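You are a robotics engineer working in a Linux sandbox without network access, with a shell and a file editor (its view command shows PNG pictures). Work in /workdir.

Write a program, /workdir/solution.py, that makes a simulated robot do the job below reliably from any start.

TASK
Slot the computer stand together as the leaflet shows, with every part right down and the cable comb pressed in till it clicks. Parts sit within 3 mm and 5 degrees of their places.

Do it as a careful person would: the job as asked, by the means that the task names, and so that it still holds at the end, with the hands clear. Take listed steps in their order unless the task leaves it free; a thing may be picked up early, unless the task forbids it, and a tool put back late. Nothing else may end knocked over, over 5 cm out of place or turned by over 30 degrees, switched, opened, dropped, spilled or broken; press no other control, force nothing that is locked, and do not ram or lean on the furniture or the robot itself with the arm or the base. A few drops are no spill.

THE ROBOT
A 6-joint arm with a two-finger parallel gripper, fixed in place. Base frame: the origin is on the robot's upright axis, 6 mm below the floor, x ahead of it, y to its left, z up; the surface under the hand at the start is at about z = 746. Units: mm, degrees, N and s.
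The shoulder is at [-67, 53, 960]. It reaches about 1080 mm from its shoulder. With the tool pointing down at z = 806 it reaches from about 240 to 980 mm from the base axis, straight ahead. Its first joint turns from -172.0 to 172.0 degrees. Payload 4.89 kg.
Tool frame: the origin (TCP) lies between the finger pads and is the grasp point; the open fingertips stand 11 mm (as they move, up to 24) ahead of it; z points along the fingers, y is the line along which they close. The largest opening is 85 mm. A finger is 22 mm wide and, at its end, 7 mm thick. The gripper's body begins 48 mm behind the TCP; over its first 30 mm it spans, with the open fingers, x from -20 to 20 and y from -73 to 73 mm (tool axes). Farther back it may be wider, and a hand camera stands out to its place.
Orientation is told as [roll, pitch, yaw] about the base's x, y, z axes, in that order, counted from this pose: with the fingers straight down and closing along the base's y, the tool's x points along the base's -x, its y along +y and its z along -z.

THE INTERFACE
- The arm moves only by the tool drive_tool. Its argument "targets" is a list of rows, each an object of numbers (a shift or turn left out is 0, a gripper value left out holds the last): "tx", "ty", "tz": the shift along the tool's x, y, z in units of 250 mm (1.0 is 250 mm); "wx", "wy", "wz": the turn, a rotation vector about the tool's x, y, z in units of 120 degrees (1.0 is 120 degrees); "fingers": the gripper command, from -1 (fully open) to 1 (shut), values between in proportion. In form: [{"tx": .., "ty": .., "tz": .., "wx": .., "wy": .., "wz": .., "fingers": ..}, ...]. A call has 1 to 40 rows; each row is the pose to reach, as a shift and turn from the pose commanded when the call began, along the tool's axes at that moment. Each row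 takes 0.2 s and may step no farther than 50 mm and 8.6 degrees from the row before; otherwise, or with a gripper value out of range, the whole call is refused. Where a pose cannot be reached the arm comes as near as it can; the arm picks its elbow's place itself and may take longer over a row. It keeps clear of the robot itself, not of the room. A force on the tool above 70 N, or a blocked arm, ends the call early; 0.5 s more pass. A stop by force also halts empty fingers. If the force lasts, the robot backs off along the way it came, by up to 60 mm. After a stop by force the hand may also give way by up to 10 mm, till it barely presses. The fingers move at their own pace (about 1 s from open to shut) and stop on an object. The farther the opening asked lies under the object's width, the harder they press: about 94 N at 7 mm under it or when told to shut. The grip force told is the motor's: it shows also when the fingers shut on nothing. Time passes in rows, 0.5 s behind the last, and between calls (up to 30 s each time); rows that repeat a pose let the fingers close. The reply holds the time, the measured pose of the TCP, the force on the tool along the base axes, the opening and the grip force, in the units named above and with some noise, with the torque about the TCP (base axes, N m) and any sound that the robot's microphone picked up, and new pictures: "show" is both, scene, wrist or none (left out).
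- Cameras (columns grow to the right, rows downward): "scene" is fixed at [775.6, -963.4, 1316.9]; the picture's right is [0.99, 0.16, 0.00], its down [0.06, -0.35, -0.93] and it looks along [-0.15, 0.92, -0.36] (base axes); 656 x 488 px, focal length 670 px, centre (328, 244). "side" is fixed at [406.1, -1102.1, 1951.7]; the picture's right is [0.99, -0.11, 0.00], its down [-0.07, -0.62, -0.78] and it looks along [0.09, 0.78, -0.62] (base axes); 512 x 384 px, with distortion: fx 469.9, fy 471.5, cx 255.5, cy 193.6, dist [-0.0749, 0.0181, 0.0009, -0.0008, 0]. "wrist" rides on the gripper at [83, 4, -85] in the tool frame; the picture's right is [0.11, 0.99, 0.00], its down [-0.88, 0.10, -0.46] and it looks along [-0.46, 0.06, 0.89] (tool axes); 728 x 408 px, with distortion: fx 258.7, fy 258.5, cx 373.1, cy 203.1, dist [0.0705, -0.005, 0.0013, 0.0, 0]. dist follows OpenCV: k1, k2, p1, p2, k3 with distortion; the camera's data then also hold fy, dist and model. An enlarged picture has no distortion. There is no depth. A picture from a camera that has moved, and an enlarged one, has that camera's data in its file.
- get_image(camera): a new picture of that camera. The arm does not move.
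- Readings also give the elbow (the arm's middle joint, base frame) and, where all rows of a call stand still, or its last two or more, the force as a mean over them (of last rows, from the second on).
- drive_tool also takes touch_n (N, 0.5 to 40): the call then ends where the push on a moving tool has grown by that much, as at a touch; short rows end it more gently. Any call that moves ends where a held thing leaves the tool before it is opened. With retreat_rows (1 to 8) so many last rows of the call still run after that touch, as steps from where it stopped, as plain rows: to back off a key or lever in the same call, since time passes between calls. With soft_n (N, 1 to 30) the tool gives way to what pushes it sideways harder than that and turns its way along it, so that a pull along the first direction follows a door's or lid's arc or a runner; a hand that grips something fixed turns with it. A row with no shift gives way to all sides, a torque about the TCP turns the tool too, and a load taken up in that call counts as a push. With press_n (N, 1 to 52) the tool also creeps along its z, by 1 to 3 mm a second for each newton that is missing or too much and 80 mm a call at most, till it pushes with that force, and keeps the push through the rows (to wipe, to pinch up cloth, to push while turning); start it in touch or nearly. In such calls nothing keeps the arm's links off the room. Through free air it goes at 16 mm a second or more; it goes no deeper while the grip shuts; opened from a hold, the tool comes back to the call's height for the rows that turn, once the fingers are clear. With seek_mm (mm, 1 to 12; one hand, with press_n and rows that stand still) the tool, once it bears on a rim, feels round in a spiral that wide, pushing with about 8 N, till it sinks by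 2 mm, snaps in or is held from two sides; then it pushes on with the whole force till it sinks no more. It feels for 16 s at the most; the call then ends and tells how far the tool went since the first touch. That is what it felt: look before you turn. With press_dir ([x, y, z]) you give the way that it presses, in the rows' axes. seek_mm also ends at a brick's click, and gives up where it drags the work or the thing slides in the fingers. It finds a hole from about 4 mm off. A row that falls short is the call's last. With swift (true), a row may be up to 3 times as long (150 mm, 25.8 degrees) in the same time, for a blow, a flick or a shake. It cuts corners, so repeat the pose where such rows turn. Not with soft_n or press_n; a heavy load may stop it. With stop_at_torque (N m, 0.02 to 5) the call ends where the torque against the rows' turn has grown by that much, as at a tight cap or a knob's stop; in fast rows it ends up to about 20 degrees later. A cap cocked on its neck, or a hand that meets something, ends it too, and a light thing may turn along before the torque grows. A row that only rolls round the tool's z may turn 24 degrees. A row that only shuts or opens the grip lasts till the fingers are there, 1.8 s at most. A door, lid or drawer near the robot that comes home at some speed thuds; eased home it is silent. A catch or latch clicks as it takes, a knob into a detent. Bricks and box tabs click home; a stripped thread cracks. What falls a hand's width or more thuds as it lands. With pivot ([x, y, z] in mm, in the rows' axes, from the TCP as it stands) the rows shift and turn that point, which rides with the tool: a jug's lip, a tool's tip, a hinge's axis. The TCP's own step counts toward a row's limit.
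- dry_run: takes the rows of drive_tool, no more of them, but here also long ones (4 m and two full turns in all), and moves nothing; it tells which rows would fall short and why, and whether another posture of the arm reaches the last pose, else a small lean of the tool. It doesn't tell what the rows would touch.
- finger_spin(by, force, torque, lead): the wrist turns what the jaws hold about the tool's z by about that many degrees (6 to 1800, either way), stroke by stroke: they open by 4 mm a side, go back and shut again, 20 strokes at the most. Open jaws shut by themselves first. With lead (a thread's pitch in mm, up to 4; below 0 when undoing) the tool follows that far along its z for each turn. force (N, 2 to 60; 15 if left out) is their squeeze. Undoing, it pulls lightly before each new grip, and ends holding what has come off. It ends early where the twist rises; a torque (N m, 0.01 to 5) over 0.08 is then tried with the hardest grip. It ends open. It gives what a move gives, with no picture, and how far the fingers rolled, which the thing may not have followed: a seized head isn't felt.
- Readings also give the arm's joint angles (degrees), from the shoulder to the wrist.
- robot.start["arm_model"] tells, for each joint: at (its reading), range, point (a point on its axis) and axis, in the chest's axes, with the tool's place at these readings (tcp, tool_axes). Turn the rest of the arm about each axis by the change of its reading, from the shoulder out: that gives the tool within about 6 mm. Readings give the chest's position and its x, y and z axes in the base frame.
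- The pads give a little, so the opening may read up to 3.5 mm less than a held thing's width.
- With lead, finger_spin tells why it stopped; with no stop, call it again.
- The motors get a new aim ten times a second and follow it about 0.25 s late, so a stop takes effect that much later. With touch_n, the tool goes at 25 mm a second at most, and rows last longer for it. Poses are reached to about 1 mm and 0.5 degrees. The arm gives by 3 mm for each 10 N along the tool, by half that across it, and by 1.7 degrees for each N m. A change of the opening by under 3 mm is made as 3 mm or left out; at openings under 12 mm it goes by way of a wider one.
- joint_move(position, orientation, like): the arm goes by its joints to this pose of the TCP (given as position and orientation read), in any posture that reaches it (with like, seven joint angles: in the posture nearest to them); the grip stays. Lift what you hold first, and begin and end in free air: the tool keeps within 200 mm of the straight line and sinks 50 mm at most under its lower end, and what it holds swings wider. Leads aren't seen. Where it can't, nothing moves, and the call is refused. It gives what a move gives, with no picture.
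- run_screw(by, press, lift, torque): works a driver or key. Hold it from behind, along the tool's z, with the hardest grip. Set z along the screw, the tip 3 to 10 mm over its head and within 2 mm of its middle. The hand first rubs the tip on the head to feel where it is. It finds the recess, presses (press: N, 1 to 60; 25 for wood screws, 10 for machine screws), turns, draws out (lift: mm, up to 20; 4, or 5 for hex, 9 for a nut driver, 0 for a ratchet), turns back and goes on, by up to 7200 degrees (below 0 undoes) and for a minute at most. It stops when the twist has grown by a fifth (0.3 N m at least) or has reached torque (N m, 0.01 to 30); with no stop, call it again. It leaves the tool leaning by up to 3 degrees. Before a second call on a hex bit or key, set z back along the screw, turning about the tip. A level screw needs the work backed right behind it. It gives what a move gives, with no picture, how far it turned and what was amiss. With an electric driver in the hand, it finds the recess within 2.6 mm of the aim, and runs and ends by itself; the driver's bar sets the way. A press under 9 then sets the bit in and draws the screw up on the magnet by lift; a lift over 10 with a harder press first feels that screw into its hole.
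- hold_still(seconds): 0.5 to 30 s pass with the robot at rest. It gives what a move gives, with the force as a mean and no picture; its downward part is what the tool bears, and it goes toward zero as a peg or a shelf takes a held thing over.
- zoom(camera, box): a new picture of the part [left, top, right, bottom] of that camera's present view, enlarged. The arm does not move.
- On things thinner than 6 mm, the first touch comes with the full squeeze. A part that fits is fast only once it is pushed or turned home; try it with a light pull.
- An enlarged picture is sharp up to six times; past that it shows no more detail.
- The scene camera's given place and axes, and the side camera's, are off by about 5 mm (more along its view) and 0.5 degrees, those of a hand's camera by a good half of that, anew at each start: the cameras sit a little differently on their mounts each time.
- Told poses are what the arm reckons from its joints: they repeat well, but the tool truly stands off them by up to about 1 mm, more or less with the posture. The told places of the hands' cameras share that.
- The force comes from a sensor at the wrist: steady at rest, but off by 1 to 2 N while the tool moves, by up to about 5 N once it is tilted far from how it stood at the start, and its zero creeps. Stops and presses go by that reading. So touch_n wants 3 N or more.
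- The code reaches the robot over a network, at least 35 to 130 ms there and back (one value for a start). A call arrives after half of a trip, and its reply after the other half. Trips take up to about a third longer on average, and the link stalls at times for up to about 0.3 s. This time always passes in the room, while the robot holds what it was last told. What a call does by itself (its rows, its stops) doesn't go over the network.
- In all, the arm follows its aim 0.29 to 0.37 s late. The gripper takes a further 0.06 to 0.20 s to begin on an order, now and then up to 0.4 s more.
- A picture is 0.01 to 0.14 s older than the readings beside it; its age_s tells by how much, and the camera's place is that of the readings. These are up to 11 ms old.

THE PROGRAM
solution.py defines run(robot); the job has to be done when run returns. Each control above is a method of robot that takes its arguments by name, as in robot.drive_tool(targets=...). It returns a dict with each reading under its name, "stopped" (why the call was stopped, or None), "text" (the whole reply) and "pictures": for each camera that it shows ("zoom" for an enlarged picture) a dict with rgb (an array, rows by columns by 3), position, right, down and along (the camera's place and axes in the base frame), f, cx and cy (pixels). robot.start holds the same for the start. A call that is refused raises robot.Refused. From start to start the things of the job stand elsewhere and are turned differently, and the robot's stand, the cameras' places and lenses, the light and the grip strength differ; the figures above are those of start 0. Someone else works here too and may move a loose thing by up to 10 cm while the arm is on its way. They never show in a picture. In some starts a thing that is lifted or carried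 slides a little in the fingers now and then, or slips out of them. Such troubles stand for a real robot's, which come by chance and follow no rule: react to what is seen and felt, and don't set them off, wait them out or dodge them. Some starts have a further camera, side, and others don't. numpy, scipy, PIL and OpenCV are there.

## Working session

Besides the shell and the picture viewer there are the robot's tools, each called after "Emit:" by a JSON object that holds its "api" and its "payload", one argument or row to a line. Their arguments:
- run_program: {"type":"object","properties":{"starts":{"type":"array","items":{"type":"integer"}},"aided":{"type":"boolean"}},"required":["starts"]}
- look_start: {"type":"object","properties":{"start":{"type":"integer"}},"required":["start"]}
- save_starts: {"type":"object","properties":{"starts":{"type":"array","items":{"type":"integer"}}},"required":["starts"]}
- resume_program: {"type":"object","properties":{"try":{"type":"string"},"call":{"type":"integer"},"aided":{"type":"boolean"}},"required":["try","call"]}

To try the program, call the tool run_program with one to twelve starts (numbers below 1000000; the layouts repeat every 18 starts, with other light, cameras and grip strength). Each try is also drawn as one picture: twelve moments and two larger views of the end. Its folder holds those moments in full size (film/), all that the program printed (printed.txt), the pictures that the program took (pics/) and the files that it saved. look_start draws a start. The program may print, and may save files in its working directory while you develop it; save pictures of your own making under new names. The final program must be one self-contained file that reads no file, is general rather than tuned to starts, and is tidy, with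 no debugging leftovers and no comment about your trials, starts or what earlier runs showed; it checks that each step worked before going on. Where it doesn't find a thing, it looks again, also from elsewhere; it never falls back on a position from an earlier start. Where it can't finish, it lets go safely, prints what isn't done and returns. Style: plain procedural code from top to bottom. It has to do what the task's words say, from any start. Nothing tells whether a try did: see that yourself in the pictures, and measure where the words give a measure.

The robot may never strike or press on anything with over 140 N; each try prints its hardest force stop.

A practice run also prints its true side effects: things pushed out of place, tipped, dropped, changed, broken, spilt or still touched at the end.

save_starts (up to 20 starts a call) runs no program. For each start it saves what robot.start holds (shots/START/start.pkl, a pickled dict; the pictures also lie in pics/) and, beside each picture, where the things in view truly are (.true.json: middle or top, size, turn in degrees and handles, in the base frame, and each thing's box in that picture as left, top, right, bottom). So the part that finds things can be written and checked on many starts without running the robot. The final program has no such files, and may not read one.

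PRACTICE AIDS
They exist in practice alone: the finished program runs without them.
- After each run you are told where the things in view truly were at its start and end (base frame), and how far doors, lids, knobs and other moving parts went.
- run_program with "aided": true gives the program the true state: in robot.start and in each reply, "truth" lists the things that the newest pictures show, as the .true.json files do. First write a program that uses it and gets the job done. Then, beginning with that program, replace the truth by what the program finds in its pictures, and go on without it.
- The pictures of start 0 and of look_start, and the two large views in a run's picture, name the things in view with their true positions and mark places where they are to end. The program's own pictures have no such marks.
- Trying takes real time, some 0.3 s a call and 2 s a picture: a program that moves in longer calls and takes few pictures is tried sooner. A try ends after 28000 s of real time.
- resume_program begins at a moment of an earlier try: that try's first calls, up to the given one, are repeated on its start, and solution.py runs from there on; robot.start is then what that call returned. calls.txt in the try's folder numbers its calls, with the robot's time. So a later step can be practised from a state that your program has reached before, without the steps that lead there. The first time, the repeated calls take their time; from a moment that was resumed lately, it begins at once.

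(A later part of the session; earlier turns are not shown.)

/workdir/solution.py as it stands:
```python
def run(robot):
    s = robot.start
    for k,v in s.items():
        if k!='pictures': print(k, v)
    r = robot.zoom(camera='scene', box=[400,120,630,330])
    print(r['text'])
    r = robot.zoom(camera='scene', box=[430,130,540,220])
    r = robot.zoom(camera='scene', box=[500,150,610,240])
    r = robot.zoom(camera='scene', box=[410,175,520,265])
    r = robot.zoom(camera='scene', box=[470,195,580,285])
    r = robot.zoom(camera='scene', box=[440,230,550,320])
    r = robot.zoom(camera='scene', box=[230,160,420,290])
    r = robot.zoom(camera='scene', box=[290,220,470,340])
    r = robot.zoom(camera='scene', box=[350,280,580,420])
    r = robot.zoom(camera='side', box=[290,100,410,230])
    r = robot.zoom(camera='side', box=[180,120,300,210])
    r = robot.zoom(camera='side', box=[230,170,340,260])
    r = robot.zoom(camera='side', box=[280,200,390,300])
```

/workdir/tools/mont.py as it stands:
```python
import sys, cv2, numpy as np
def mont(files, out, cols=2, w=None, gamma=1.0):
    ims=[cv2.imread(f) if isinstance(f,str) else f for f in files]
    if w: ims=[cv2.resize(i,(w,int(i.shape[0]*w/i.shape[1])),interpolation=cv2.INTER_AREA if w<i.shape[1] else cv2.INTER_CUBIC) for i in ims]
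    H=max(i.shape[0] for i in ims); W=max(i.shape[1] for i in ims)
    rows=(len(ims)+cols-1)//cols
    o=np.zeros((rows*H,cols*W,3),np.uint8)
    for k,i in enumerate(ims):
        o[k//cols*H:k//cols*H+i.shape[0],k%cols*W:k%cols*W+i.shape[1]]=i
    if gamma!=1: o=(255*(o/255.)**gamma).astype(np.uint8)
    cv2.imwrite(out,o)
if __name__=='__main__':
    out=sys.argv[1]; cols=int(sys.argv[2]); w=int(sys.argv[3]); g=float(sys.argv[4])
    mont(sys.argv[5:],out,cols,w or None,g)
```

View /workdir/runs/004_start14/pics/000_wrist.png

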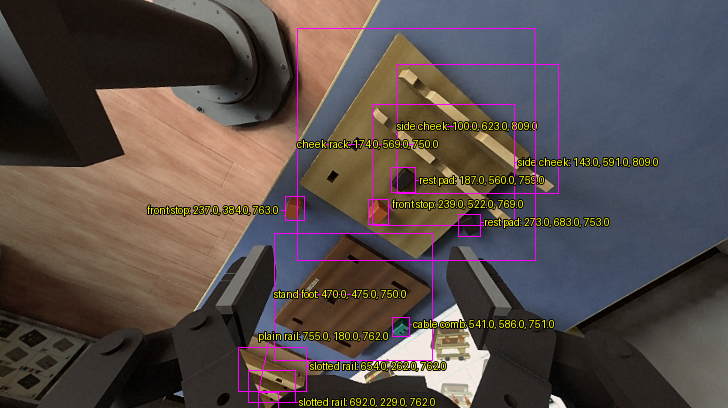

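```bash
cd /workdir; python3 - <<'E'
import pickle, json, glob, numpy as np
from scipy.spatial.transform import Rotation as Ro
np.set_printoptions(precision=3,suppress=True)
R0=np.diag([-1,1,-1.])
for i in [0,1,2,3,4,5,18,36,54,19]:
    s=pickle.load(open(f'shots/{i}/start.pkl','rb'))
    R=Ro.from_euler('xyz',s['orientation'],degrees=True).as_matrix()@R0
    w=s['pictures']['wrist']
    print(i,R.T@(w['position']-s['position']),R.T@w['right'],R.T@w['along'],w['f'],w['cx'],w['cy'],w.get('dist'))
print({k:(v if k!='rgb' else v.dtype) for k,v in w.items()})
seen={}
for f in sorted(glob.glob('shots/*/pics/*.true.json')):
    for t in json.load(open(f))['things']:
        if t['name'] not in ('stand foot','side cheek','slotted rail','plain rail','front stop','rest pad','door lever') and (t['name']!='cable comb' or t['tilt']):
            seen[(t['name'],int(f.split('/')[1])%18)]=t
for k in sorted(seen): print(k,{a:b for a,b in seen[k].items() if a not in('name','box')})
E
```

```text
0 [ 83.849   3.3   -85.554] [ 0.112  0.994 -0.004] [-0.457  0.055  0.888] 258.7 373.1 203.1 [ 0.07  -0.005  0.001  0.     0.   ]
1 [ 82.752  -1.845 -83.045] [0.005 0.999 0.033] [-0.459 -0.027  0.888] 286.0 346.9 208.1 [ 0.1   -0.032 -0.     0.001  0.   ]
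2 [ 73.9  -1.7 -80.5] [-0.035  0.999 -0.032] [-0.455  0.012  0.89 ] 254.7 358.3 198.7 [ 0.1   -0.037  0.001  0.     0.   ]
3 [ 77.1   3.  -86.3] [0.026 0.999 0.022] [-0.393 -0.01   0.92 ] 244.7 361.1 208.8 [ 0.1   -0.031  0.    -0.     0.   ]
4 [ 77.997  -1.636 -87.1  ] [-0.056  0.997 -0.052] [-0.428  0.024  0.903] 241.8 375.2 204.3 [ 0.1   -0.011  0.     0.     0.   ]
5 [ 83.64    2.046 -82.354] [-0.011  1.     0.027] [-0.409 -0.029  0.912] 281.5 346.5 210.4 [ 0.059 -0.021 -0.003 -0.001  0.   ]
18 [ 84.612  -6.552 -84.1  ] [-0.095  0.995 -0.045] [-0.471 -0.005  0.882] 267.3 357.0 208.8 [ 0.086 -0.038 -0.001  0.001  0.   ]
36 [ 76.901   0.514 -84.899] [-0.044  0.996 -0.079] [-0.493  0.047  0.869] 272.7 352.5 203.8 [ 0.1   -0.026  0.     0.001  0.   ]
54 [ 82.2  -5.7 -86.7] [0.046 0.995 0.084] [-0.409 -0.058  0.91 ] 247.2 385.8 205.0 [ 0.09  -0.019 -0.001  0.     0.   ]
19 [ 79.8  -2.8 -85.5] [0.067 0.998 0.   ] [-0.455  0.03   0.89 ] 282.9 368.5 202.5 [ 0.07  -0.037 -0.     0.001  0.   ]
{'position': array([ 479.7,    1. , 1080.4]), 'right': array([-0.067,  0.998, -0.   ]), 'down': array([0.888, 0.06 , 0.456]), 'along': array([ 0.455,  0.03 , -0.89 ]), 'f': 282.9, 'cx': 368.5, 'cy': 202.5, 'fy': 283.2, 'dist': array([ 0.07 , -0.037, -0.   ,  0.001,  0.   ]), 'model': 'radial', 'age_s': 0.037, 'rgb': dtype('uint8')}
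('cable comb', 14) {'centre': [540.0, 589.0, 751.0], 'size': [34.0, 19.0, 21.0], 'yaw': 157.0, 'tilt': 90, 'foot_top_z': [741.0, 760.0]}
('cheek rack', 0) {'centre': [484.0, 515.0, 754.0], 'size': [242.0, 253.0, 17.0], 'yaw': -52.0, 'tilt': 0, 'foot_top_z': [746.0, 763.0]}
('cheek rack', 1) {'centre': [412.0, 651.0, 739.0], 'size': [230.0, 240.0, 16.0], 'yaw': -68.0, 'tilt': 0, 'foot_top_z': [731.0, 747.0]}
('cheek rack', 2) {'centre': [335.0, 613.0, 753.0], 'size': [215.0, 225.0, 15.0], 'yaw': -43.0, 'tilt': 0, 'foot_top_z': [745.0, 760.0]}
('cheek rack', 3) {'centre': [290.0, 607.0, 742.0], 'size': [228.0, 238.0, 16.0], 'yaw': -43.0, 'tilt': 0, 'foot_top_z': [734.0, 749.0]}
('cheek rack', 4) {'centre': [408.0, 545.0, 754.0], 'size': [219.0, 228.0, 15.0], 'yaw': -46.0, 'tilt': 0, 'foot_top_z': [747.0, 762.0]}
('cheek rack', 5) {'centre': [532.0, 505.0, 750.0], 'size': [240.0, 251.0, 17.0], 'yaw': -75.0, 'tilt': 0, 'foot_top_z': [742.0, 759.0]}
('cheek rack', 8) {'centre': [434.0, 556.0, 756.0], 'size': [218.0, 227.0, 15.0], 'yaw': -63.0, 'tilt': 0, 'foot_top_z': [749.0, 764.0]}
('cheek rack', 9) {'centre': [412.0, 678.0, 752.0], 'size': [233.0, 243.0, 16.0], 'yaw': -25.0, 'tilt': 0, 'foot_top_z': [744.0, 760.0]}
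('cheek rack', 12) {'centre': [410.0, 565.0, 753.0], 'size': [228.0, 238.0, 16.0], 'yaw': -23.0, 'tilt': 0, 'foot_top_z': [745.0, 761.0]}
('cheek rack', 13) {'centre': [411.0, 609.0, 745.0], 'size': [245.0, 256.0, 17.0], 'yaw': -40.0, 'tilt': 0, 'foot_top_z': [736.0, 754.0]}
('cheek rack', 14) {'centre': [174.0, 569.0, 750.0], 'size': [246.0, 257.0, 17.0], 'yaw': -36.0, 'tilt': 0, 'foot_top_z': [741.0, 758.0]}
('cheek rack', 15) {'centre': [458.0, 577.0, 748.0], 'size': [248.0, 259.0, 17.0], 'yaw': -44.0, 'tilt': 0, 'foot_top_z': [740.0, 757.0]}
('cheek rack', 16) {'centre': [395.0, 608.0, 739.0], 'size': [233.0, 243.0, 16.0], 'yaw': -75.0, 'tilt': 0, 'foot_top_z': [731.0, 747.0]}
('cheek rack', 17) {'centre': [400.0, 755.0, 755.0], 'size': [216.0, 226.0, 15.0], 'yaw': -39.0, 'tilt': 0, 'foot_top_z': [748.0, 763.0]}
('computer stand leaflet', 0) {'centre': [920.0, 397.0, 878.0], 'size': [420.0, 193.0, 265.0], 'yaw': -52.0, 'tilt': 0, 'foot_top_z': [746.0, 1011.0]}
('computer stand leaflet', 2) {'centre': [735.0, 635.0, 878.0], 'size': [420.0, 193.0, 265.0], 'yaw': -40.0, 'tilt': 0, 'foot_top_z': [745.0, 1011.0]}
('computer stand leaflet', 10) {'centre': [582.0, 745.0, 874.0], 'size': [420.0, 193.0, 265.0], 'yaw': -43.0, 'tilt': 0, 'foot_top_z': [741.0, 1007.0]}
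('rail board', 0) {'centre': [844.0, 29.0, 750.0], 'size': [202.0, 283.0, 9.0], 'yaw': -44.0, 'tilt': 0, 'foot_top_z': [746.0, 754.0]}
('rail board', 1) {'centre': [775.0, 211.0, 735.0], 'size': [222.0, 299.0, 7.0], 'yaw': -65.0, 'tilt': 0, 'foot_top_z': [731.0, 738.0]}
('rail board', 2) {'centre': [732.0, 213.0, 749.0], 'size': [207.0, 275.0, 7.0], 'yaw': -41.0, 'tilt': 0, 'foot_top_z': [745.0, 753.0]}
('rail board', 3) {'centre': [700.0, 205.0, 738.0], 'size': [226.0, 281.0, 9.0], 'yaw': -47.0, 'tilt': 0, 'foot_top_z': [734.0, 742.0]}
('rail board', 4) {'centre': [815.0, 136.0, 750.0], 'size': [215.0, 307.0, 7.0], 'yaw': -36.0, 'tilt': 0, 'foot_top_z': [747.0, 754.0]}
('rail board', 10) {'centre': [648.0, 318.0, 746.0], 'size': [224.0, 314.0, 9.0], 'yaw': -57.0, 'tilt': 0, 'foot_top_z': [741.0, 750.0]}
('rail board', 11) {'centre': [870.0, 58.0, 741.0], 'size': [198.0, 304.0, 9.0], 'yaw': -43.0, 'tilt': 0, 'foot_top_z': [737.0, 745.0]}
('rail board', 14) {'centre': [692.0, 229.0, 745.0], 'size': [222.0, 295.0, 8.0], 'yaw': -38.0, 'tilt': 0, 'foot_top_z': [741.0, 749.0]}
('rail board', 15) {'centre': [832.0, 126.0, 744.0], 'size': [219.0, 286.0, 9.0], 'yaw': -51.0, 'tilt': 0, 'foot_top_z': [740.0, 748.0]}
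('rail board', 16) {'centre': [717.0, 116.0, 735.0], 'size': [202.0, 287.0, 8.0], 'yaw': -40.0, 'tilt': 0, 'foot_top_z': [731.0, 739.0]}
```

```bash
cd /workdir; mkdir -p dev; cat > dev/base.py <<'E'
import numpy as np, cv2, pickle, time, os
from scipy.spatial.transform import Rotation as Ro
np.set_printoptions(precision=2, suppress=True, linewidth=160)
DOWN = np.diag([-1., 1, -1])
class S: pass
def Rz(a): return Ro.from_euler('z', a, degrees=True).as_matrix()
def Ry(a): return Ro.from_euler('y', a, degrees=True).as_matrix()
def Rx(a): return Ro.from_euler('x', a, degrees=True).as_matrix()
def init(robot):
    S.robot = robot; S.log = []; S.truth={}
    note(robot.start)
    w = robot.start['pictures']['wrist']
    S.cp = S.R.T @ (w['position'] - S.p)
    S.cR = S.R.T @ np.c_[w['right'], w['down'], w['along']]
    S.w = w
def note(r):
    S.r = r
    if 'position' in r:
        S.p = np.array(r['position'], float)
        S.R = Ro.from_euler('xyz', r['orientation'], degrees=True).as_matrix() @ DOWN
        S.j = r['joint angles']
    return r
def rows(p, R, step=45, ang=8, fingers=None):
    d = S.R.T @ (np.array(p) - S.p); w = Ro.from_matrix(S.R.T @ R).as_rotvec(degrees=True)
    n = int(max(1, np.ceil(np.linalg.norm(d) / step), np.ceil(np.linalg.norm(w) / ang)))
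    out = []
    for k in range(1, n + 1):
        a = d * k / n / 250; b = w * k / n / 120
        row = dict(tx=a[0], ty=a[1], tz=a[2], wx=b[0], wy=b[1], wz=b[2])
        if fingers is not None: row['fingers'] = fingers
        out.append({k: float(v) for k, v in row.items()})
    return out
def move(p, R=None, step=45, fingers=None, **kw):
    R = S.R if R is None else R
    r = note(S.robot.drive_tool(targets=rows(p, R, step, fingers=fingers), **kw))
    print('move', np.array(p), 'err', S.p - p, Ro.from_matrix(S.R.T @ R).as_rotvec(degrees=True), 'F', r['wrist_force'], 'w', r['gripper_width'], r['grip_force'], r['stopped'], 't', r['clock'])
    return r
def keep(r, tag):
    for k, c in r['pictures'].items():
        S.log.append(dict(c, tag=tag, p=S.p, R=S.R, truth=r.get('truth')))
def proj(c, P):
    q = (np.array(P,float) - c['position']) @ np.c_[c['right'], c['down'], c['along']]
    x, y = q[..., 0] / q[..., 2], q[..., 1] / q[..., 2]
    if 'dist' in c:
        k1, k2, p1, p2, k3 = c['dist']; r2 = x * x + y * y; g = 1 + r2 * (k1 + r2 * (k2 + r2 * k3))
        x, y = x * g + 2 * p1 * x * y + p2 * (r2 + 2 * x * x), y * g + p1 * (r2 + 2 * y * y) + 2 * p2 * x * y
    return np.stack([c['f'] * x + c['cx'], c.get('fy', c['f']) * y + c['cy']], -1)
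def wcam():
    M = S.R @ S.cR
    return dict(S.w, position=S.p + S.R @ S.cp, right=M[:, 0], down=M[:, 1], along=M[:, 2])
def shot(tag, cam='wrist'):
    keep(S.robot.get_image(camera=cam), tag)
def zoom(P, z, tag, cam='wrist'):
    c = wcam() if cam == 'wrist' else S.robot.start['pictures'][cam]
    H, W = c['rgb'].shape[:2]
    u, v = proj(c, P); w, h = W / z / 2, H / z / 2
    u = np.clip(u, w, W - w); v = np.clip(v, h, H - h)
    r = S.robot.zoom(camera=cam, box=[float(u - w), float(v - h), float(u + w), float(v + h)])
    keep(r, tag); return r
def view(P, dist, yaw, lean=0):
    "camera at dist from P, leaning from the vertical toward tool +x by lean; tool down"
    R = Rz(yaw) @ DOWN
    c = np.array(P) + dist * (R @ np.array([np.sin(np.radians(lean)), 0, -np.cos(np.radians(lean))]))
    return c - R @ S.cp, R
def dump():
    pickle.dump(S.log, open('log.pkl', 'wb'))
E
cat dev/base.py - > solution.py <<'E'
def run(robot):
    init(robot); print(os.getcwd(), os.path.exists('/workdir/dev'), os.cpu_count()); t0=time.time()
    F = np.array([674,251,764.]); Rf = Rz(-63); s=263/250
    move([480,300,1060], Rz(27)@DOWN); shot('over')
    print(S.r['text'])
    zoom(S.p+[0,0,90],3,'hand','scene'); zoom(S.p+[0,0,90],4,'hand','side')
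    move(*view(F,300,27,0)); shot('foot'); r=zoom(F,1.6,'foot'); print(r['text'], r.keys())
    move(*view(F,200,27,5))
    for q in [(-95,-60),(95,-60),(-95,55),(95,55),(0,-45)]:
        zoom(F+Rf@np.r_[q,0]*s,5,'slot')
    C=np.array([705,360,774.])
    move(*view(C,170,27,25)); zoom(C,6,'comb')
    move(S.p+[0,0,120])
    K=np.array([484,515,763.])
    move(*view(K,300,38,5)); shot('rack'); zoom(K,1.6,'rack')
    zoom([533,453,780],6,'stop'); zoom([494,503,770],6,'pad');
    # pick cheek
    Ck=np.array([461,545,813.]); R=Rz(38)@DOWN
    move([461,545,930],R,fingers=0.1)
    move([461,545,822],R,step=20); shot('pre')
    move([461,545,822],R,fingers=1); shot('grip')
    move([461,545,850],R,step=5)
    move([461,545,960],R); shot('held')
    move([600,100,1000],Rz(10)@DOWN); 
    zoom(S.p,4,'cheek','scene'); zoom(S.p+[-55,-10,-25],6,'cheek','scene'); zoom(S.p+[55,10,0],6,'cheek','scene');
    move([600,100,1000],Rz(70)@DOWN); zoom(S.p,4,'cheek','scene'); zoom(S.p+[0,0,90],3,'hand','scene')
    print('time',time.time()-t0)
    dump()
E
```

```text
(no output)
```

Emit:
{"api": "run_program", "payload": {
  "starts": [18],
  "aided": true
}}

```text
start 18: the program ran to its end; ended at 27 s after 36 calls; force stops 0; side effects: rs cheek1 is still touched; picture: runs/005_start18/film.png
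truly, at the start (base frame, mm): stand foot middle [674.0, 251.0, 755.0], turned -63.0 degrees; side cheek middle [429.0, 586.0, 813.0], turned -52.0 degrees; side cheek middle [462.0, 544.0, 813.0], turned -52.0 degrees; slotted rail middle [827.0, 33.0, 767.0], turned -140.0 degrees; plain rail middle [800.0, 88.0, 767.0], turned 39.0 degrees; slotted rail middle [881.0, -13.0, 767.0], turned -125.0 degrees; front stop middle [688.0, 537.0, 767.0], turned -115.0 degrees; front stop middle [533.0, 453.0, 773.0], turned -55.0 degrees; rest pad middle [371.0, 397.0, 757.0], turned -7.0 degrees; rest pad middle [494.0, 503.0, 764.0], turned 128.0 degrees; cable comb middle [705.0, 359.0, 774.0], turned 121.0 degrees; cheek rack middle [484.0, 515.0, 754.0], turned -52.0 degrees; computer stand leaflet middle [920.0, 397.0, 878.0], turned -52.0 degrees
truly, at the end (base frame, mm): stand foot middle [674.0, 251.0, 755.0], turned -63.0 degrees; side cheek middle [429.0, 586.0, 813.0], turned -52.0 degrees; side cheek middle [601.0, 101.0, 990.0], turned -20.0 degrees; slotted rail middle [827.0, 33.0, 767.0], turned -140.0 degrees; plain rail middle [800.0, 88.0, 767.0], turned 39.0 degrees; slotted rail middle [881.0, -13.0, 767.0], turned -125.0 degrees; front stop middle [688.0, 537.0, 767.0], turned -115.0 degrees; front stop middle [533.0, 453.0, 773.0], turned -55.0 degrees; rest pad middle [371.0, 397.0, 757.0], turned -7.0 degrees; rest pad middle [494.0, 503.0, 764.0], turned 128.0 degrees; cable comb middle [705.0, 359.0, 774.0], turned 121.0 degrees; rail board middle [844.0, 29.0, 750.0], turned -44.0 degrees
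/workdir/runs/005_start18 True 2
move [ 480  300 1060] err [-0.3 -0.3  0.3] [-0.   0.3 -0.1] F [0.1, 0.2, 0.2] w 85.3 0.1 None t 1.5
clock: 1.5
position: [479.7, 299.7, 1060.3]
orientation: [0.0, -0.3, 26.9]
wrist_force: [0.1, 0.2, 0.2]
wrist_torque: [-0.01, 0.03, 0.0]
gripper_width: 85.3
grip_force: 0.1
joint angles: [20.4, 1.9, 0.0, 100.4, 102.5, 89.9, -6.4]
elbow: [70.0, 11.0, 1384.9]
joints allow a turn about the tool's z of: [180.0, -160.0]
chest position: [-0.2, -0.0, 960.0]
chest axes: [[1.0, 0.0, 0.0001], [0.0, 1.0, 0.0], [-0.0001, 0.0, 1.0]]
move [746.41 295.25 979.9 ] err [ 0.79  0.05 -1.3 ] [ 0.2 -0.5  0.2] F [-0.2, -0.1, 0.1] w 85.3 0.1 None t 3.8
1.65 times; it has an f, cx and cy of its own dict_keys(['stopped', 'text', '1.65 times; it has an f, cx and cy of its own', 'truth', 'pictures'])
move [730.88 287.34 879.14] err [-0.48  0.06 -0.24] [-0.   0.2 -0.1] F [0.0, 0.2, 0.2] w 85.3 0.0 None t 5.5
move [713.4  371.63 843.97] err [0.1  0.27 0.23] [-0.2  0.   0.2] F [-0.5, 0.1, 0.2] w 85.3 0.0 None t 7.4
move [713.5 371.9 964.2] err [-0.3 -0.1  0.3] [ 0.1  0.1 -0. ] F [-0.3, -0.1, -0.5] w 85.3 0.0 None t 8.8
move [526.04 556.16 977.76] err [ 2.06  0.04 -1.26] [-0.2 -0.1 -0.3] F [-0.6, -0.3, -0.3] w 85.3 0.0 None t 11.5
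move [461 545 930] err [-0.5  0.8  0.4] [ 0.3 -0.   0.2] F [0.1, -0.2, 0.1] w 38.8 0.0 None t 14.4
move [461 545 822] err [-0.2 -0.6 -0.5] [-0.4  0.1 -0.3] F [-0.1, 0.1, 0.4] w 38.8 0.0 None t 16.3
move [461 545 822] err [ 0.1 -0.4  0.7] [ 0.3 -0.2  0.2] F [-0.5, -0.6, -0.3] w 9.7 91.2 None t 17.8
move [461 545 850] err [ 0.1  0.2 -0.5] [0.  0.  0.1] F [-0.1, 0.3, -1.3] w 9.7 91.5 None t 19.8
move [461 545 960] err [-0.9 -0.1  0.2] [0.  0.  0.1] F [-0.1, -0.1, -1.3] w 9.7 91.7 None t 21.1
move [ 600  100 1000] err [-1.7 -0.6  0.6] [-0.   0.1 -0.4] F [-0.3, 0.4, -1.3] w 9.7 92.1 None t 24.1
move [ 600  100 1000] err [ 0.7  0.8 -0.4] [-0.  -0.1  0.2] F [0.0, 0.3, -1.1] w 9.7 91.6 None t 26.7
time 28.217596530914307
```

```bash
cd /workdir; cat > tools/lm.py <<'E'
import sys,pickle; sys.path.insert(0,'/workdir/tools')
from mont import mont
L=pickle.load(open(sys.argv[1]+'/log.pkl','rb'))
if len(sys.argv)==2: print([(i,c['tag']) for i,c in enumerate(L)])
else:
    mont([L[int(i)]['rgb'][...,::-1].copy() for i in sys.argv[6:]],sys.argv[2],int(sys.argv[3]),int(sys.argv[4]) or None,float(sys.argv[5]))
E
R=runs/005_start18; python3 tools/lm.py $R; python3 tools/lm.py $R v/a.png 2 0 0.7 0 4 5 8 9 10 12 13; python3 tools/lm.py $R v/b.png 2 0 0.7 16 17 18 19 20 22
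```

```text
[(0, 'over'), (1, 'hand'), (2, 'hand'), (3, 'foot'), (4, 'foot'), (5, 'slot'), (6, 'slot'), (7, 'slot'), (8, 'slot'), (9, 'slot'), (10, 'comb'), (11, 'rack'), (12, 'rack'), (13, 'stop'), (14, 'pad'), (15, 'pre'), (16, 'grip'), (17, 'held'), (18, 'cheek'), (19, 'cheek'), (20, 'cheek'), (21, 'cheek'), (22, 'hand')]
```

View /workdir/v/a.png

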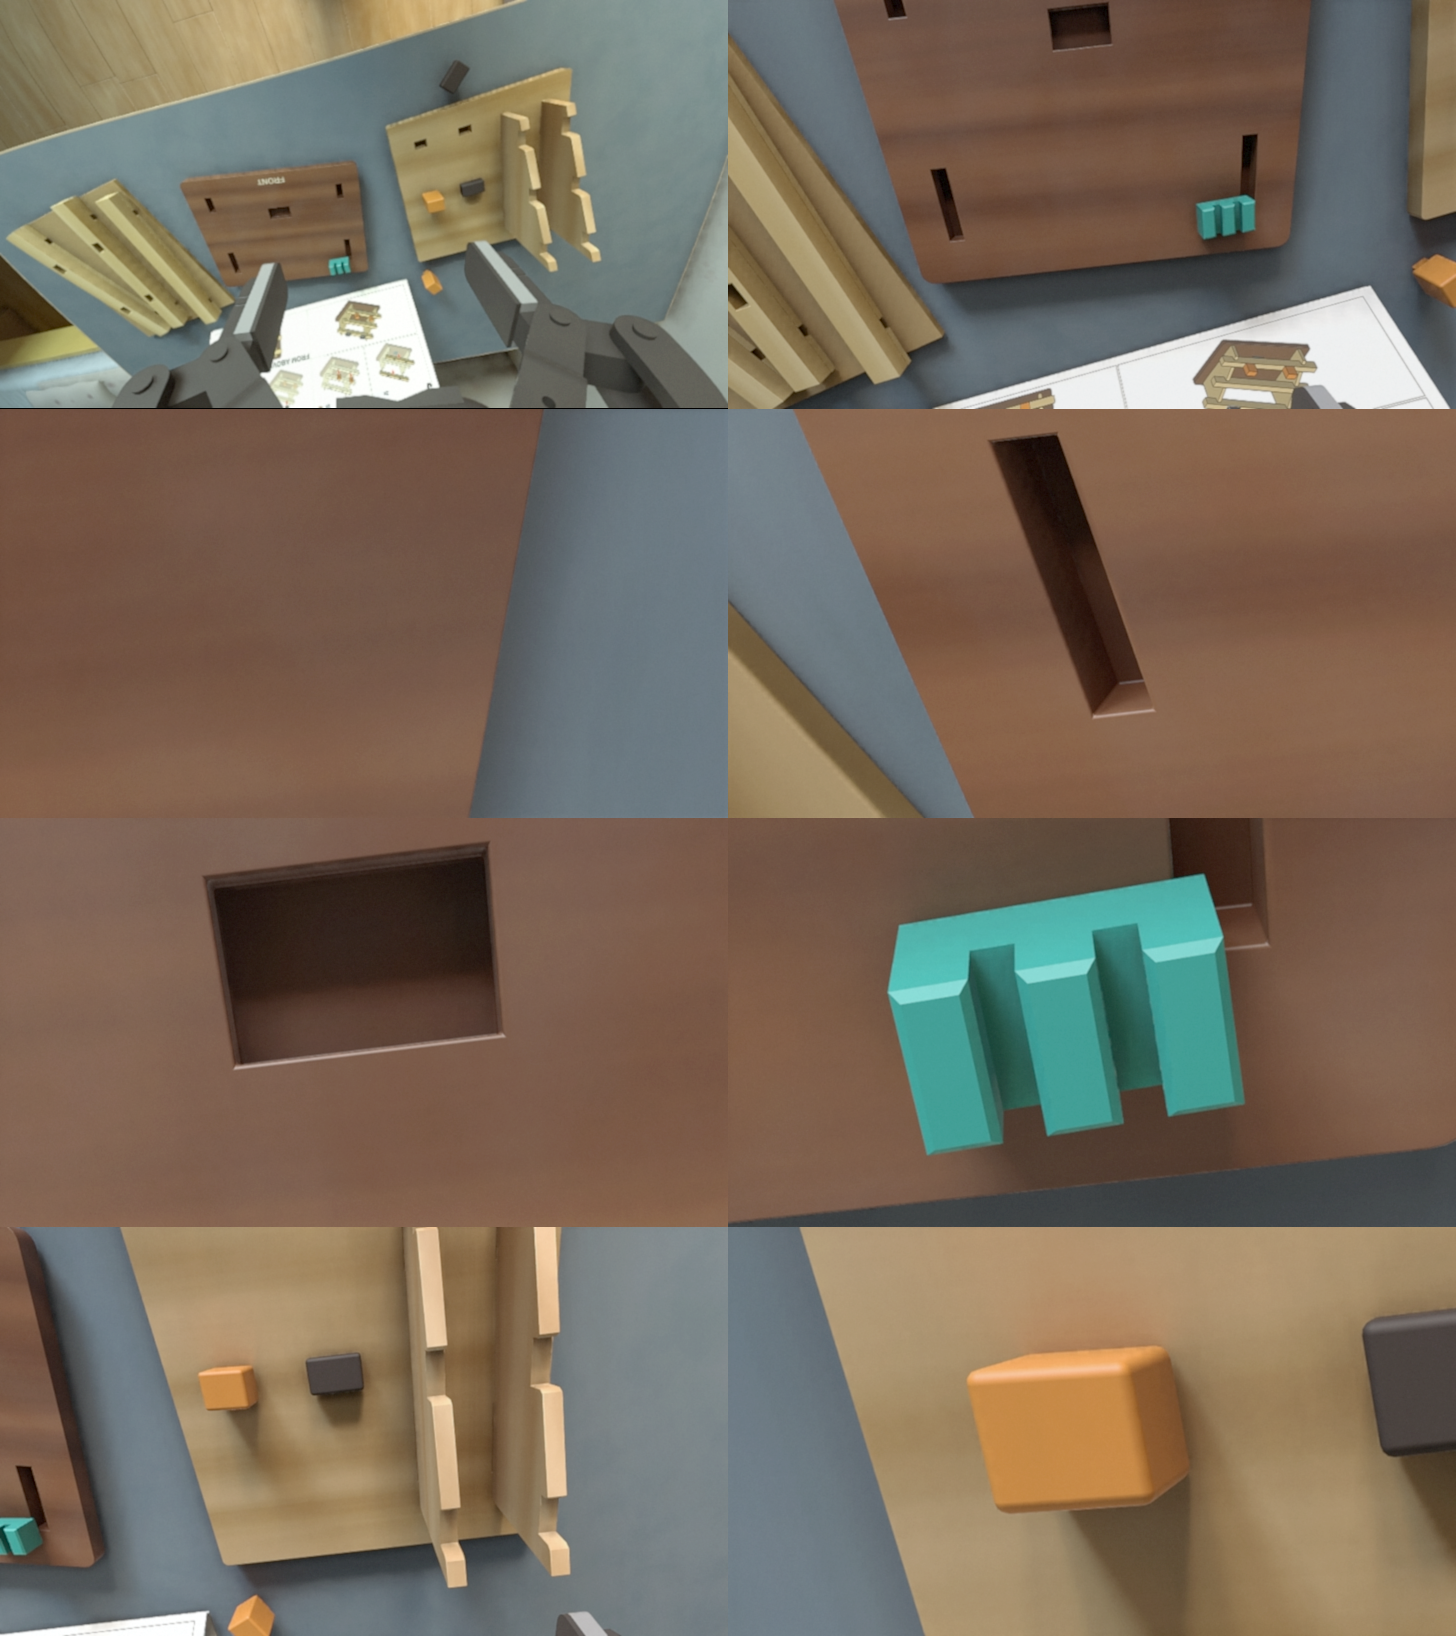

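View /workdir/v/b.png

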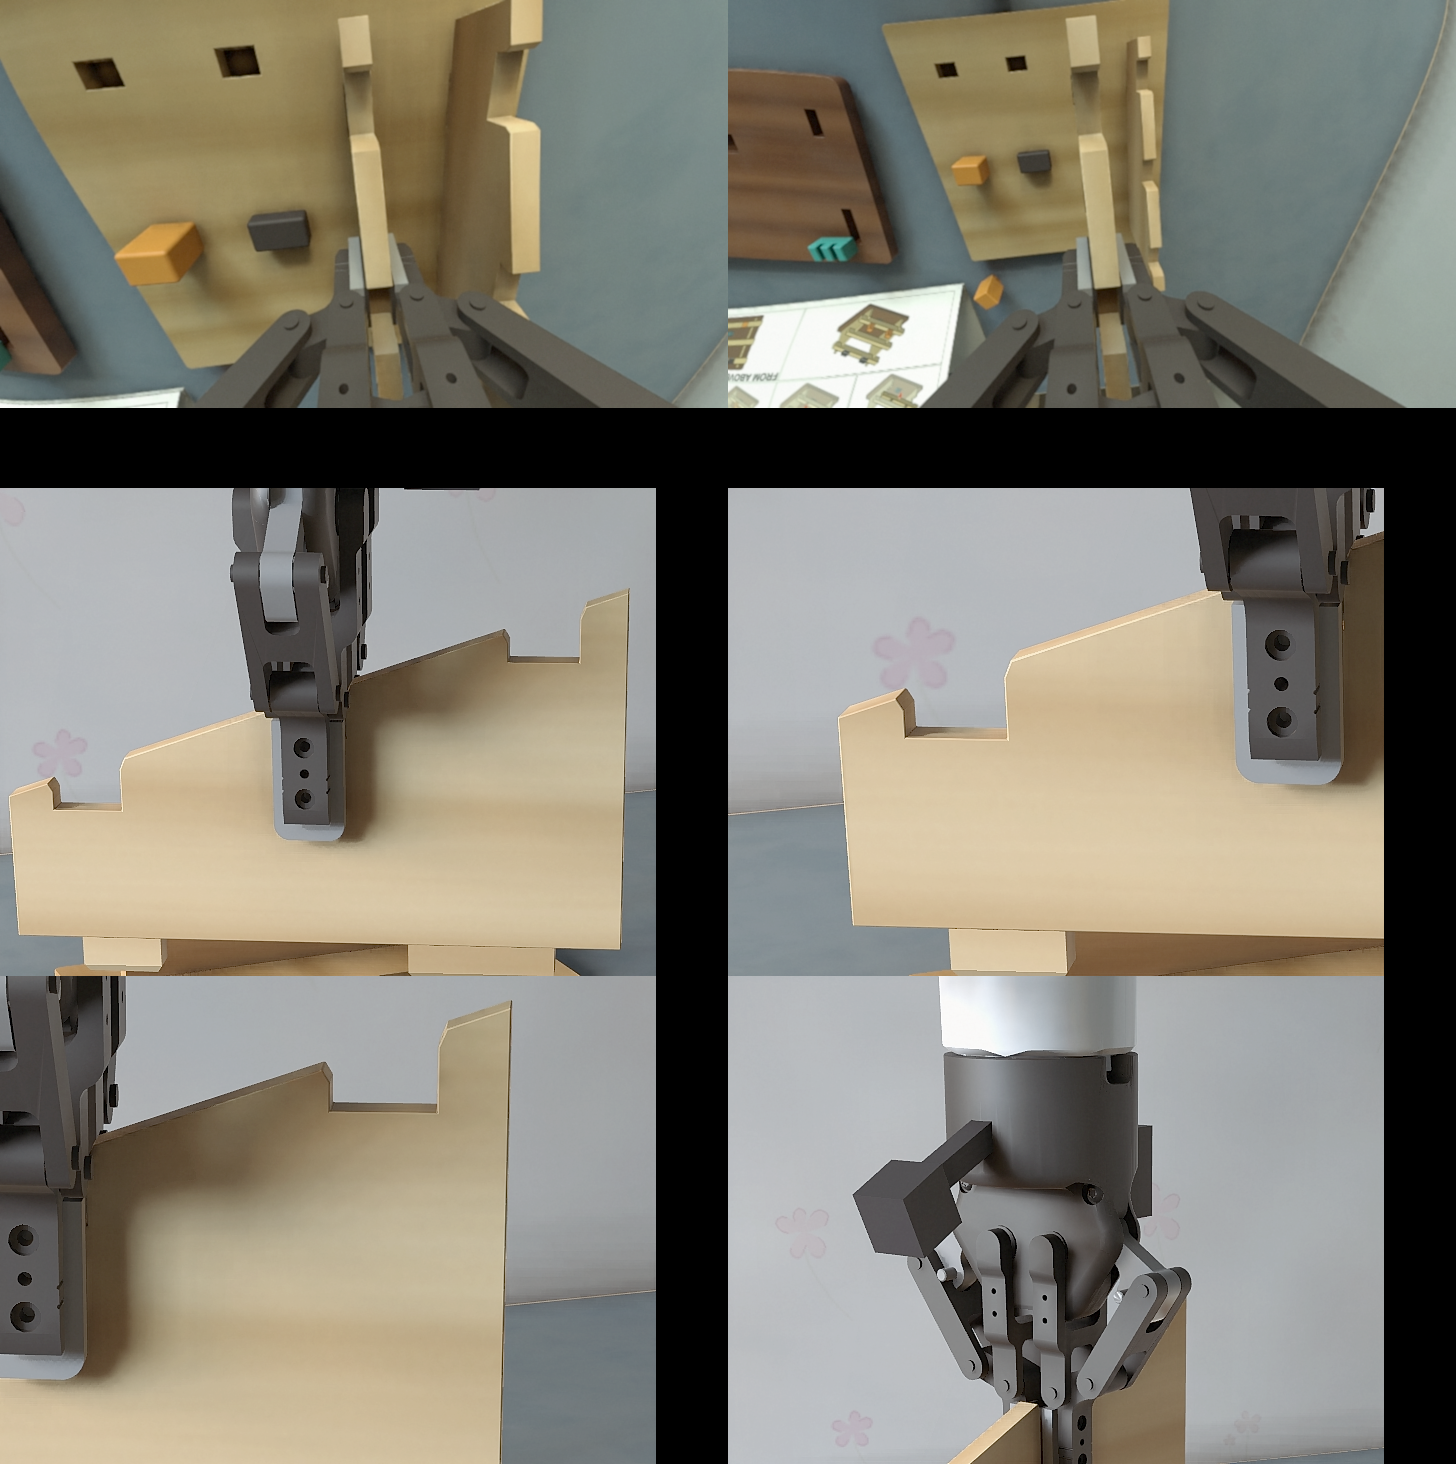

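```bash
cd /workdir; cat dev/base.py - > solution.py <<'E'
def run(robot):
    init(robot); t0=time.time()
    def show(P,yaw,z,tag,open_=0.0,offs=[0]):
        R=Rz(yaw)@DOWN
        move([P[0],P[1],940],R,fingers=open_)
        move([P[0],P[1],z+30],R); move([P[0],P[1],z],R,step=15); move([P[0],P[1],z],R)
        move([P[0],P[1],z],R,fingers=1); zoom(S.p+[0,0,-15],3,tag+'grip')
        move([P[0],P[1],z+20],R,step=5); move([P[0],P[1],940],R)
        for y in (10,100):
            move([700,-250,1180],Rz(y)@DOWN)
            for o in (offs if y==10 else [0]): zoom(S.p+[0,0,-22]+S.R[:,0]*o,6,tag,'scene')
            if len(offs)>1: break
        move([P[0]-60,P[1]-60,1000],R); move([P[0],P[1],z+20],R); move([P[0],P[1],z+15],R);  move([P[0],P[1],z],R,step=5,touch_n=5); move(S.p,R,fingers=open_); move([P[0],P[1],940],R)
    show([705,359],121-180,793,'comb')
    show([533,453],-55,800,'stop')
    show([371,397],-7,781,'pad')
    show([827,33],40,783,'rail',offs=[-100,-50,50,100])
    F = np.array([674,251,764.]); Rf = Rz(-63); s=263/250
    move(*view(F,250,27,15)); zoom(F,1.4,'foot')
    for q in [(-99,-54),(99,-54),(-99,50),(99,50),(0,-35)]:
        zoom(F+Rf@np.r_[q,0]*s,3,'slot')
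    Q=np.array([827,33,780.])
    move(*view(Q,250,-50,10)); zoom(Q,1.4,'rail')
    for o in (-90,90): zoom(Q+Rz(40)@[o,0,0],3,'rail')
    print('time',time.time()-t0)
    dump()
E
```

```text
(no output)
```

Emit:
{"api": "run_program", "payload": {
  "starts": [18],
  "aided": true
}}

```text
start 18: the program ran to its end; ended at 119 s after 84 calls; force stops 0; side effects: none; picture: runs/006_start18/film.png
truly, at the start (base frame, mm): stand foot middle [674.0, 251.0, 755.0], turned -63.0 degrees; side cheek middle [429.0, 586.0, 813.0], turned -52.0 degrees; side cheek middle [462.0, 544.0, 813.0], turned -52.0 degrees; slotted rail middle [827.0, 33.0, 767.0], turned -140.0 degrees; plain rail middle [800.0, 88.0, 767.0], turned 39.0 degrees; slotted rail middle [881.0, -13.0, 767.0], turned -125.0 degrees; front stop middle [688.0, 537.0, 767.0], turned -115.0 degrees; front stop middle [533.0, 453.0, 773.0], turned -55.0 degrees; rest pad middle [371.0, 397.0, 757.0], turned -7.0 degrees; rest pad middle [494.0, 503.0, 764.0], turned 128.0 degrees; cable comb middle [705.0, 359.0, 774.0], turned 121.0 degrees; cheek rack middle [484.0, 515.0, 754.0], turned -52.0 degrees; computer stand leaflet middle [920.0, 397.0, 878.0], turned -52.0 degrees
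truly, at the end (base frame, mm): stand foot middle [674.0, 251.0, 755.0], turned -63.0 degrees; side cheek middle [429.0, 586.0, 813.0], turned -52.0 degrees; side cheek middle [462.0, 544.0, 813.0], turned -52.0 degrees; slotted rail middle [827.0, 34.0, 767.0], turned -140.0 degrees; plain rail middle [800.0, 88.0, 767.0], turned 39.0 degrees; slotted rail middle [881.0, -13.0, 767.0], turned -125.0 degrees; front stop middle [688.0, 537.0, 767.0], turned -115.0 degrees; front stop middle [533.0, 453.0, 773.0], turned -55.0 degrees; rest pad middle [371.0, 397.0, 757.0], turned -7.0 degrees; rest pad middle [494.0, 503.0, 764.0], turned 128.0 degrees; cable comb middle [705.0, 359.0, 774.0], turned 121.0 degrees; rail board middle [844.0, 29.0, 750.0], turned -44.0 degrees; computer stand leaflet middle [920.0, 397.0, 878.0], turned -52.0 degrees
5] w 21.1 91.5 None t 67.6
move [ 700 -250 1180] err [ 2.6  0.6 -1.5] [ 0.2 -0.2 -0.1] F [-0.2, 0.1, -0.3] w 20.9 91.7 None t 71.7
move [ 700 -250 1180] err [-0.5  0.3  0.5] [-0.2  0.   0.3] F [0.0, -0.4, -0.4] w 20.9 92.0 None t 74.9
move [ 311  337 1000] err [ 1.   0.1 -2.4] [-0.1 -0.2  0.2] F [-0.5, -0.2, 0.2] w 20.9 91.7 None t 79.9
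move [371 397 801] err [0.1 0.  1.1] [-0.1  0.3 -0.3] F [0.2, -0.2, 0.1] w 20.9 91.2 None t 82.4
move [371 397 796] err [ 0.  -0.2 -0.8] [ 0.2 -0.4  0.2] F [-0.1, -0.1, 0.3] w 20.9 91.6 None t 83.3
move [371 397 781] err [ 0.5 -0.4 -0.1] [-0.2  0.3 -0.3] F [-0.2, -0.1, 0.7] w 20.9 91.7 None t 84.7
move [371.5 396.6 780.9] err [0.  0.  0.1] [-0.2  0.3  0.2] F [-0.5, -0.2, 0.7] w 42.4 0.2 None t 86.2
move [371 397 940] err [ 0.8 -0.9  1.4] [ 0.2 -0.2  0.2] F [-0.1, -0.1, -0.1] w 42.4 0.6 None t 87.7
move [827  33 940] err [-1.1 -1.8 -2.1] [ 0.   0.  -0.1] F [-0.3, -0.1, 0.0] w 42.4 0.0 None t 91.2
move [827  33 813] err [-0.7  0.6  0.5] [ 0.  -0.1 -0.1] F [-0.3, -0.3, 0.3] w 42.4 0.1 None t 92.5
move [827  33 783] err [-0.2 -0.4 -0.7] [ 0.1 -0.1 -0.1] F [0.3, 0.3, 0.6] w 42.4 0.0 None t 93.8
move [827  33 783] err [0.6 0.9 0.5] [ 0.   0.  -0.1] F [0.3, -0.1, 0.4] w 42.4 0.1 None t 94.7
move [827  33 783] err [-0.1 -0.2 -0.6] [-0.  -0.1  0.4] F [-0.2, 0.2, 0.0] w 21.1 91.2 None t 96.2
move [827  33 803] err [-0.1 -0.3  0. ] [ 0.  -0.1 -0.1] F [-0.6, 0.1, -1.3] w 21.1 91.7 None t 97.9
move [827  33 940] err [-0.4 -0.4  0.3] [-0.1  0.3 -0.1] F [-0.3, 0.1, -1.0] w 21.1 92.2 None t 99.4
move [ 700 -250 1180] err [-0.4 -1.3 -0.7] [ 0.3 -0.   0. ] F [-0.3, 0.3, -1.0] w 21.1 91.8 None t 101.9
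move [ 767  -27 1000] err [ 0.3 -0.9 -0.8] [-0.1 -0.2 -0.2] F [0.2, 0.2, -0.4] w 21.1 91.7 None t 105.2
move [827  33 803] err [0.1 0.6 0.1] [-0.2  0.1  0.2] F [-0.5, -0.3, -0.8] w 21.1 92.2 None t 106.9
move [827  33 798] err [0.2 0.2 0.6] [-0.2  0.1  0.2] F [0.0, -0.1, -0.7] w 21.1 92.1 None t 108.6
move [827  33 783] err [ 0.4  0.2 -0.4] [ 0.5 -0.1 -0.3] F [0.2, 0.0, -0.1] w 21.1 91.4 None t 110.1
move [827.4  33.2 782.6] err [-1.1  0.   0. ] [-0.2  0.1  0.2] F [-0.2, -0.2, 0.2] w 42.0 0.1 None t 111.0
move [827  33 940] err [0.  0.5 0.5] [-0.2 -0.2 -0.3] F [-0.1, -0.3, -0.1] w 42.0 0.0 None t 112.5
move [688.76 265.88 921.38] err [-0.36  0.42  0.82] [0.2 0.3 0.2] F [-0.1, -0.1, 0.5] w 42.0 0.0 None t 114.6
move [858.5    5.65 942.1 ] err [ 0.4   0.15 -0.6 ] [-0.3 -0.3  0. ] F [-0.5, -0.2, 0.3] w 42.0 0.1 None t 118.8
time 102.35446691513062
```

```bash
cd /workdir; R=runs/006_start18; python3 tools/lm.py $R; cat > tools/rect.py <<'E'
import sys; sys.path.insert(0,'/workdir/dev'); sys.path.insert(0,'/workdir/tools')
from base import *
from mont import mont
def rect(c,O,ax,ay,xr,yr,ppm,s=1,grid=10,g=0.8):
    xs=np.arange(xr[0],xr[1],1/ppm); ys=np.arange(yr[1],yr[0],-1/ppm)
    P=np.array(O)+s*(xs[None,:,None]*np.array(ax)+ys[:,None,None]*np.array(ay))
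    uv=proj(c,P).astype(np.float32)-0.5
    im=cv2.remap(c['rgb'][...,::-1],uv[...,0],uv[...,1],cv2.INTER_LINEAR)
    im=(255*(im/255.)**g).astype(np.uint8)
    for x in np.arange(np.ceil(xr[0]/grid)*grid,xr[1],grid):
        for y in np.arange(np.ceil(yr[0]/grid)*grid,yr[1],grid):
            cv2.circle(im,(int(round((x-xr[0])*ppm)),int(round((yr[1]-y)*ppm))),1,(0,0,255) if abs(x)<1e-6 or abs(y)<1e-6 else (0,255,0),-1)
    return im
E
python3 - <<'E'
import sys; sys.path.insert(0,'tools')
from rect import *
L=pickle.load(open('runs/006_start18/log.pkl','rb'))
mont([L[i]['rgb'][100:420,130:530,::-1].copy() for i in (1,2,4,5,7,8,10,13)],'v/a.png',4)
E
```

```text
[(0, 'combgrip'), (1, 'comb'), (2, 'comb'), (3, 'stopgrip'), (4, 'stop'), (5, 'stop'), (6, 'padgrip'), (7, 'pad'), (8, 'pad'), (9, 'railgrip'), (10, 'rail'), (11, 'rail'), (12, 'rail'), (13, 'rail'), (14, 'foot'), (15, 'slot'), (16, 'slot'), (17, 'slot'), (18, 'slot'), (19, 'slot'), (20, 'rail'), (21, 'rail'), (22, 'rail')]
```

View /workdir/v/a.png

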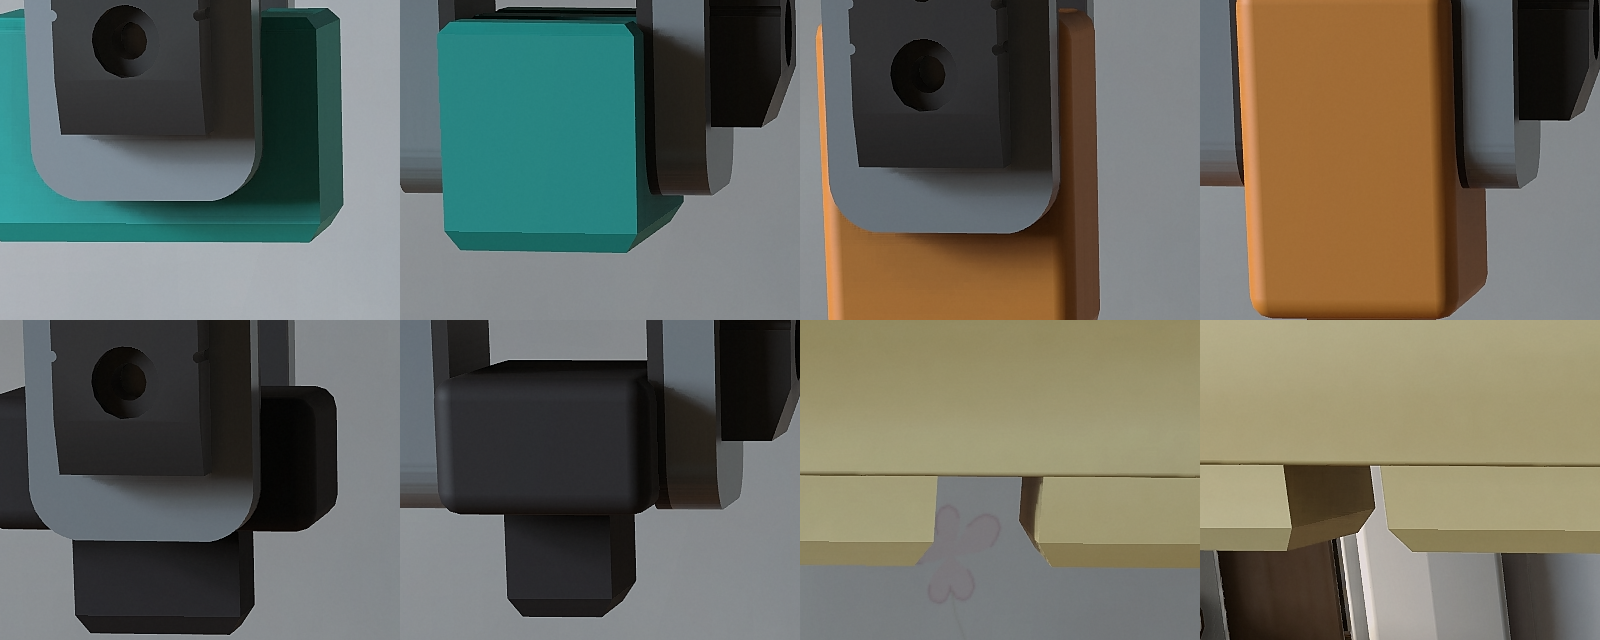

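```bash
cd /workdir; python3 - <<'E'
import sys; sys.path.insert(0,'tools')
from rect import *
L=pickle.load(open('runs/006_start18/log.pkl','rb'))
L5=pickle.load(open('runs/005_start18/log.pkl','rb'))
s=263.3/250
F = np.array([674,251,764.]); Rf = Rz(-63)
a=rect(L[14],F,Rf[:,0],Rf[:,1],(-140,140),(-110,110),3,s)
c=L5[18]; R=Rz(10)
b=rect(c,np.array([600,100,991.])-R[:,1]*4.7,R[:,0],[0,0,1],(-110,110),(-80,80),4,s)
R=Rz(40)
r=rect(L[20],[827,33.5,780],R[:,0],R[:,1],(-140,140),(-20,20),6,s)
R=Rz(10)
rr=np.maximum.reduce([rect(L[i],L[i]['p']-R[:,1]*10.5,R[:,0],[0,0,1],(-140,140),(-40,10),6,s) for i in (10,13)])
W=1720
o=np.zeros((660+240+300,W,3),np.uint8); o[:660,:840]=a; o[:640,840:]=b; o[660:900,:1680]=r; o[900:,:1680]=rr
cv2.imwrite('v/a.png',o)
E
```

```text
(no output)
```

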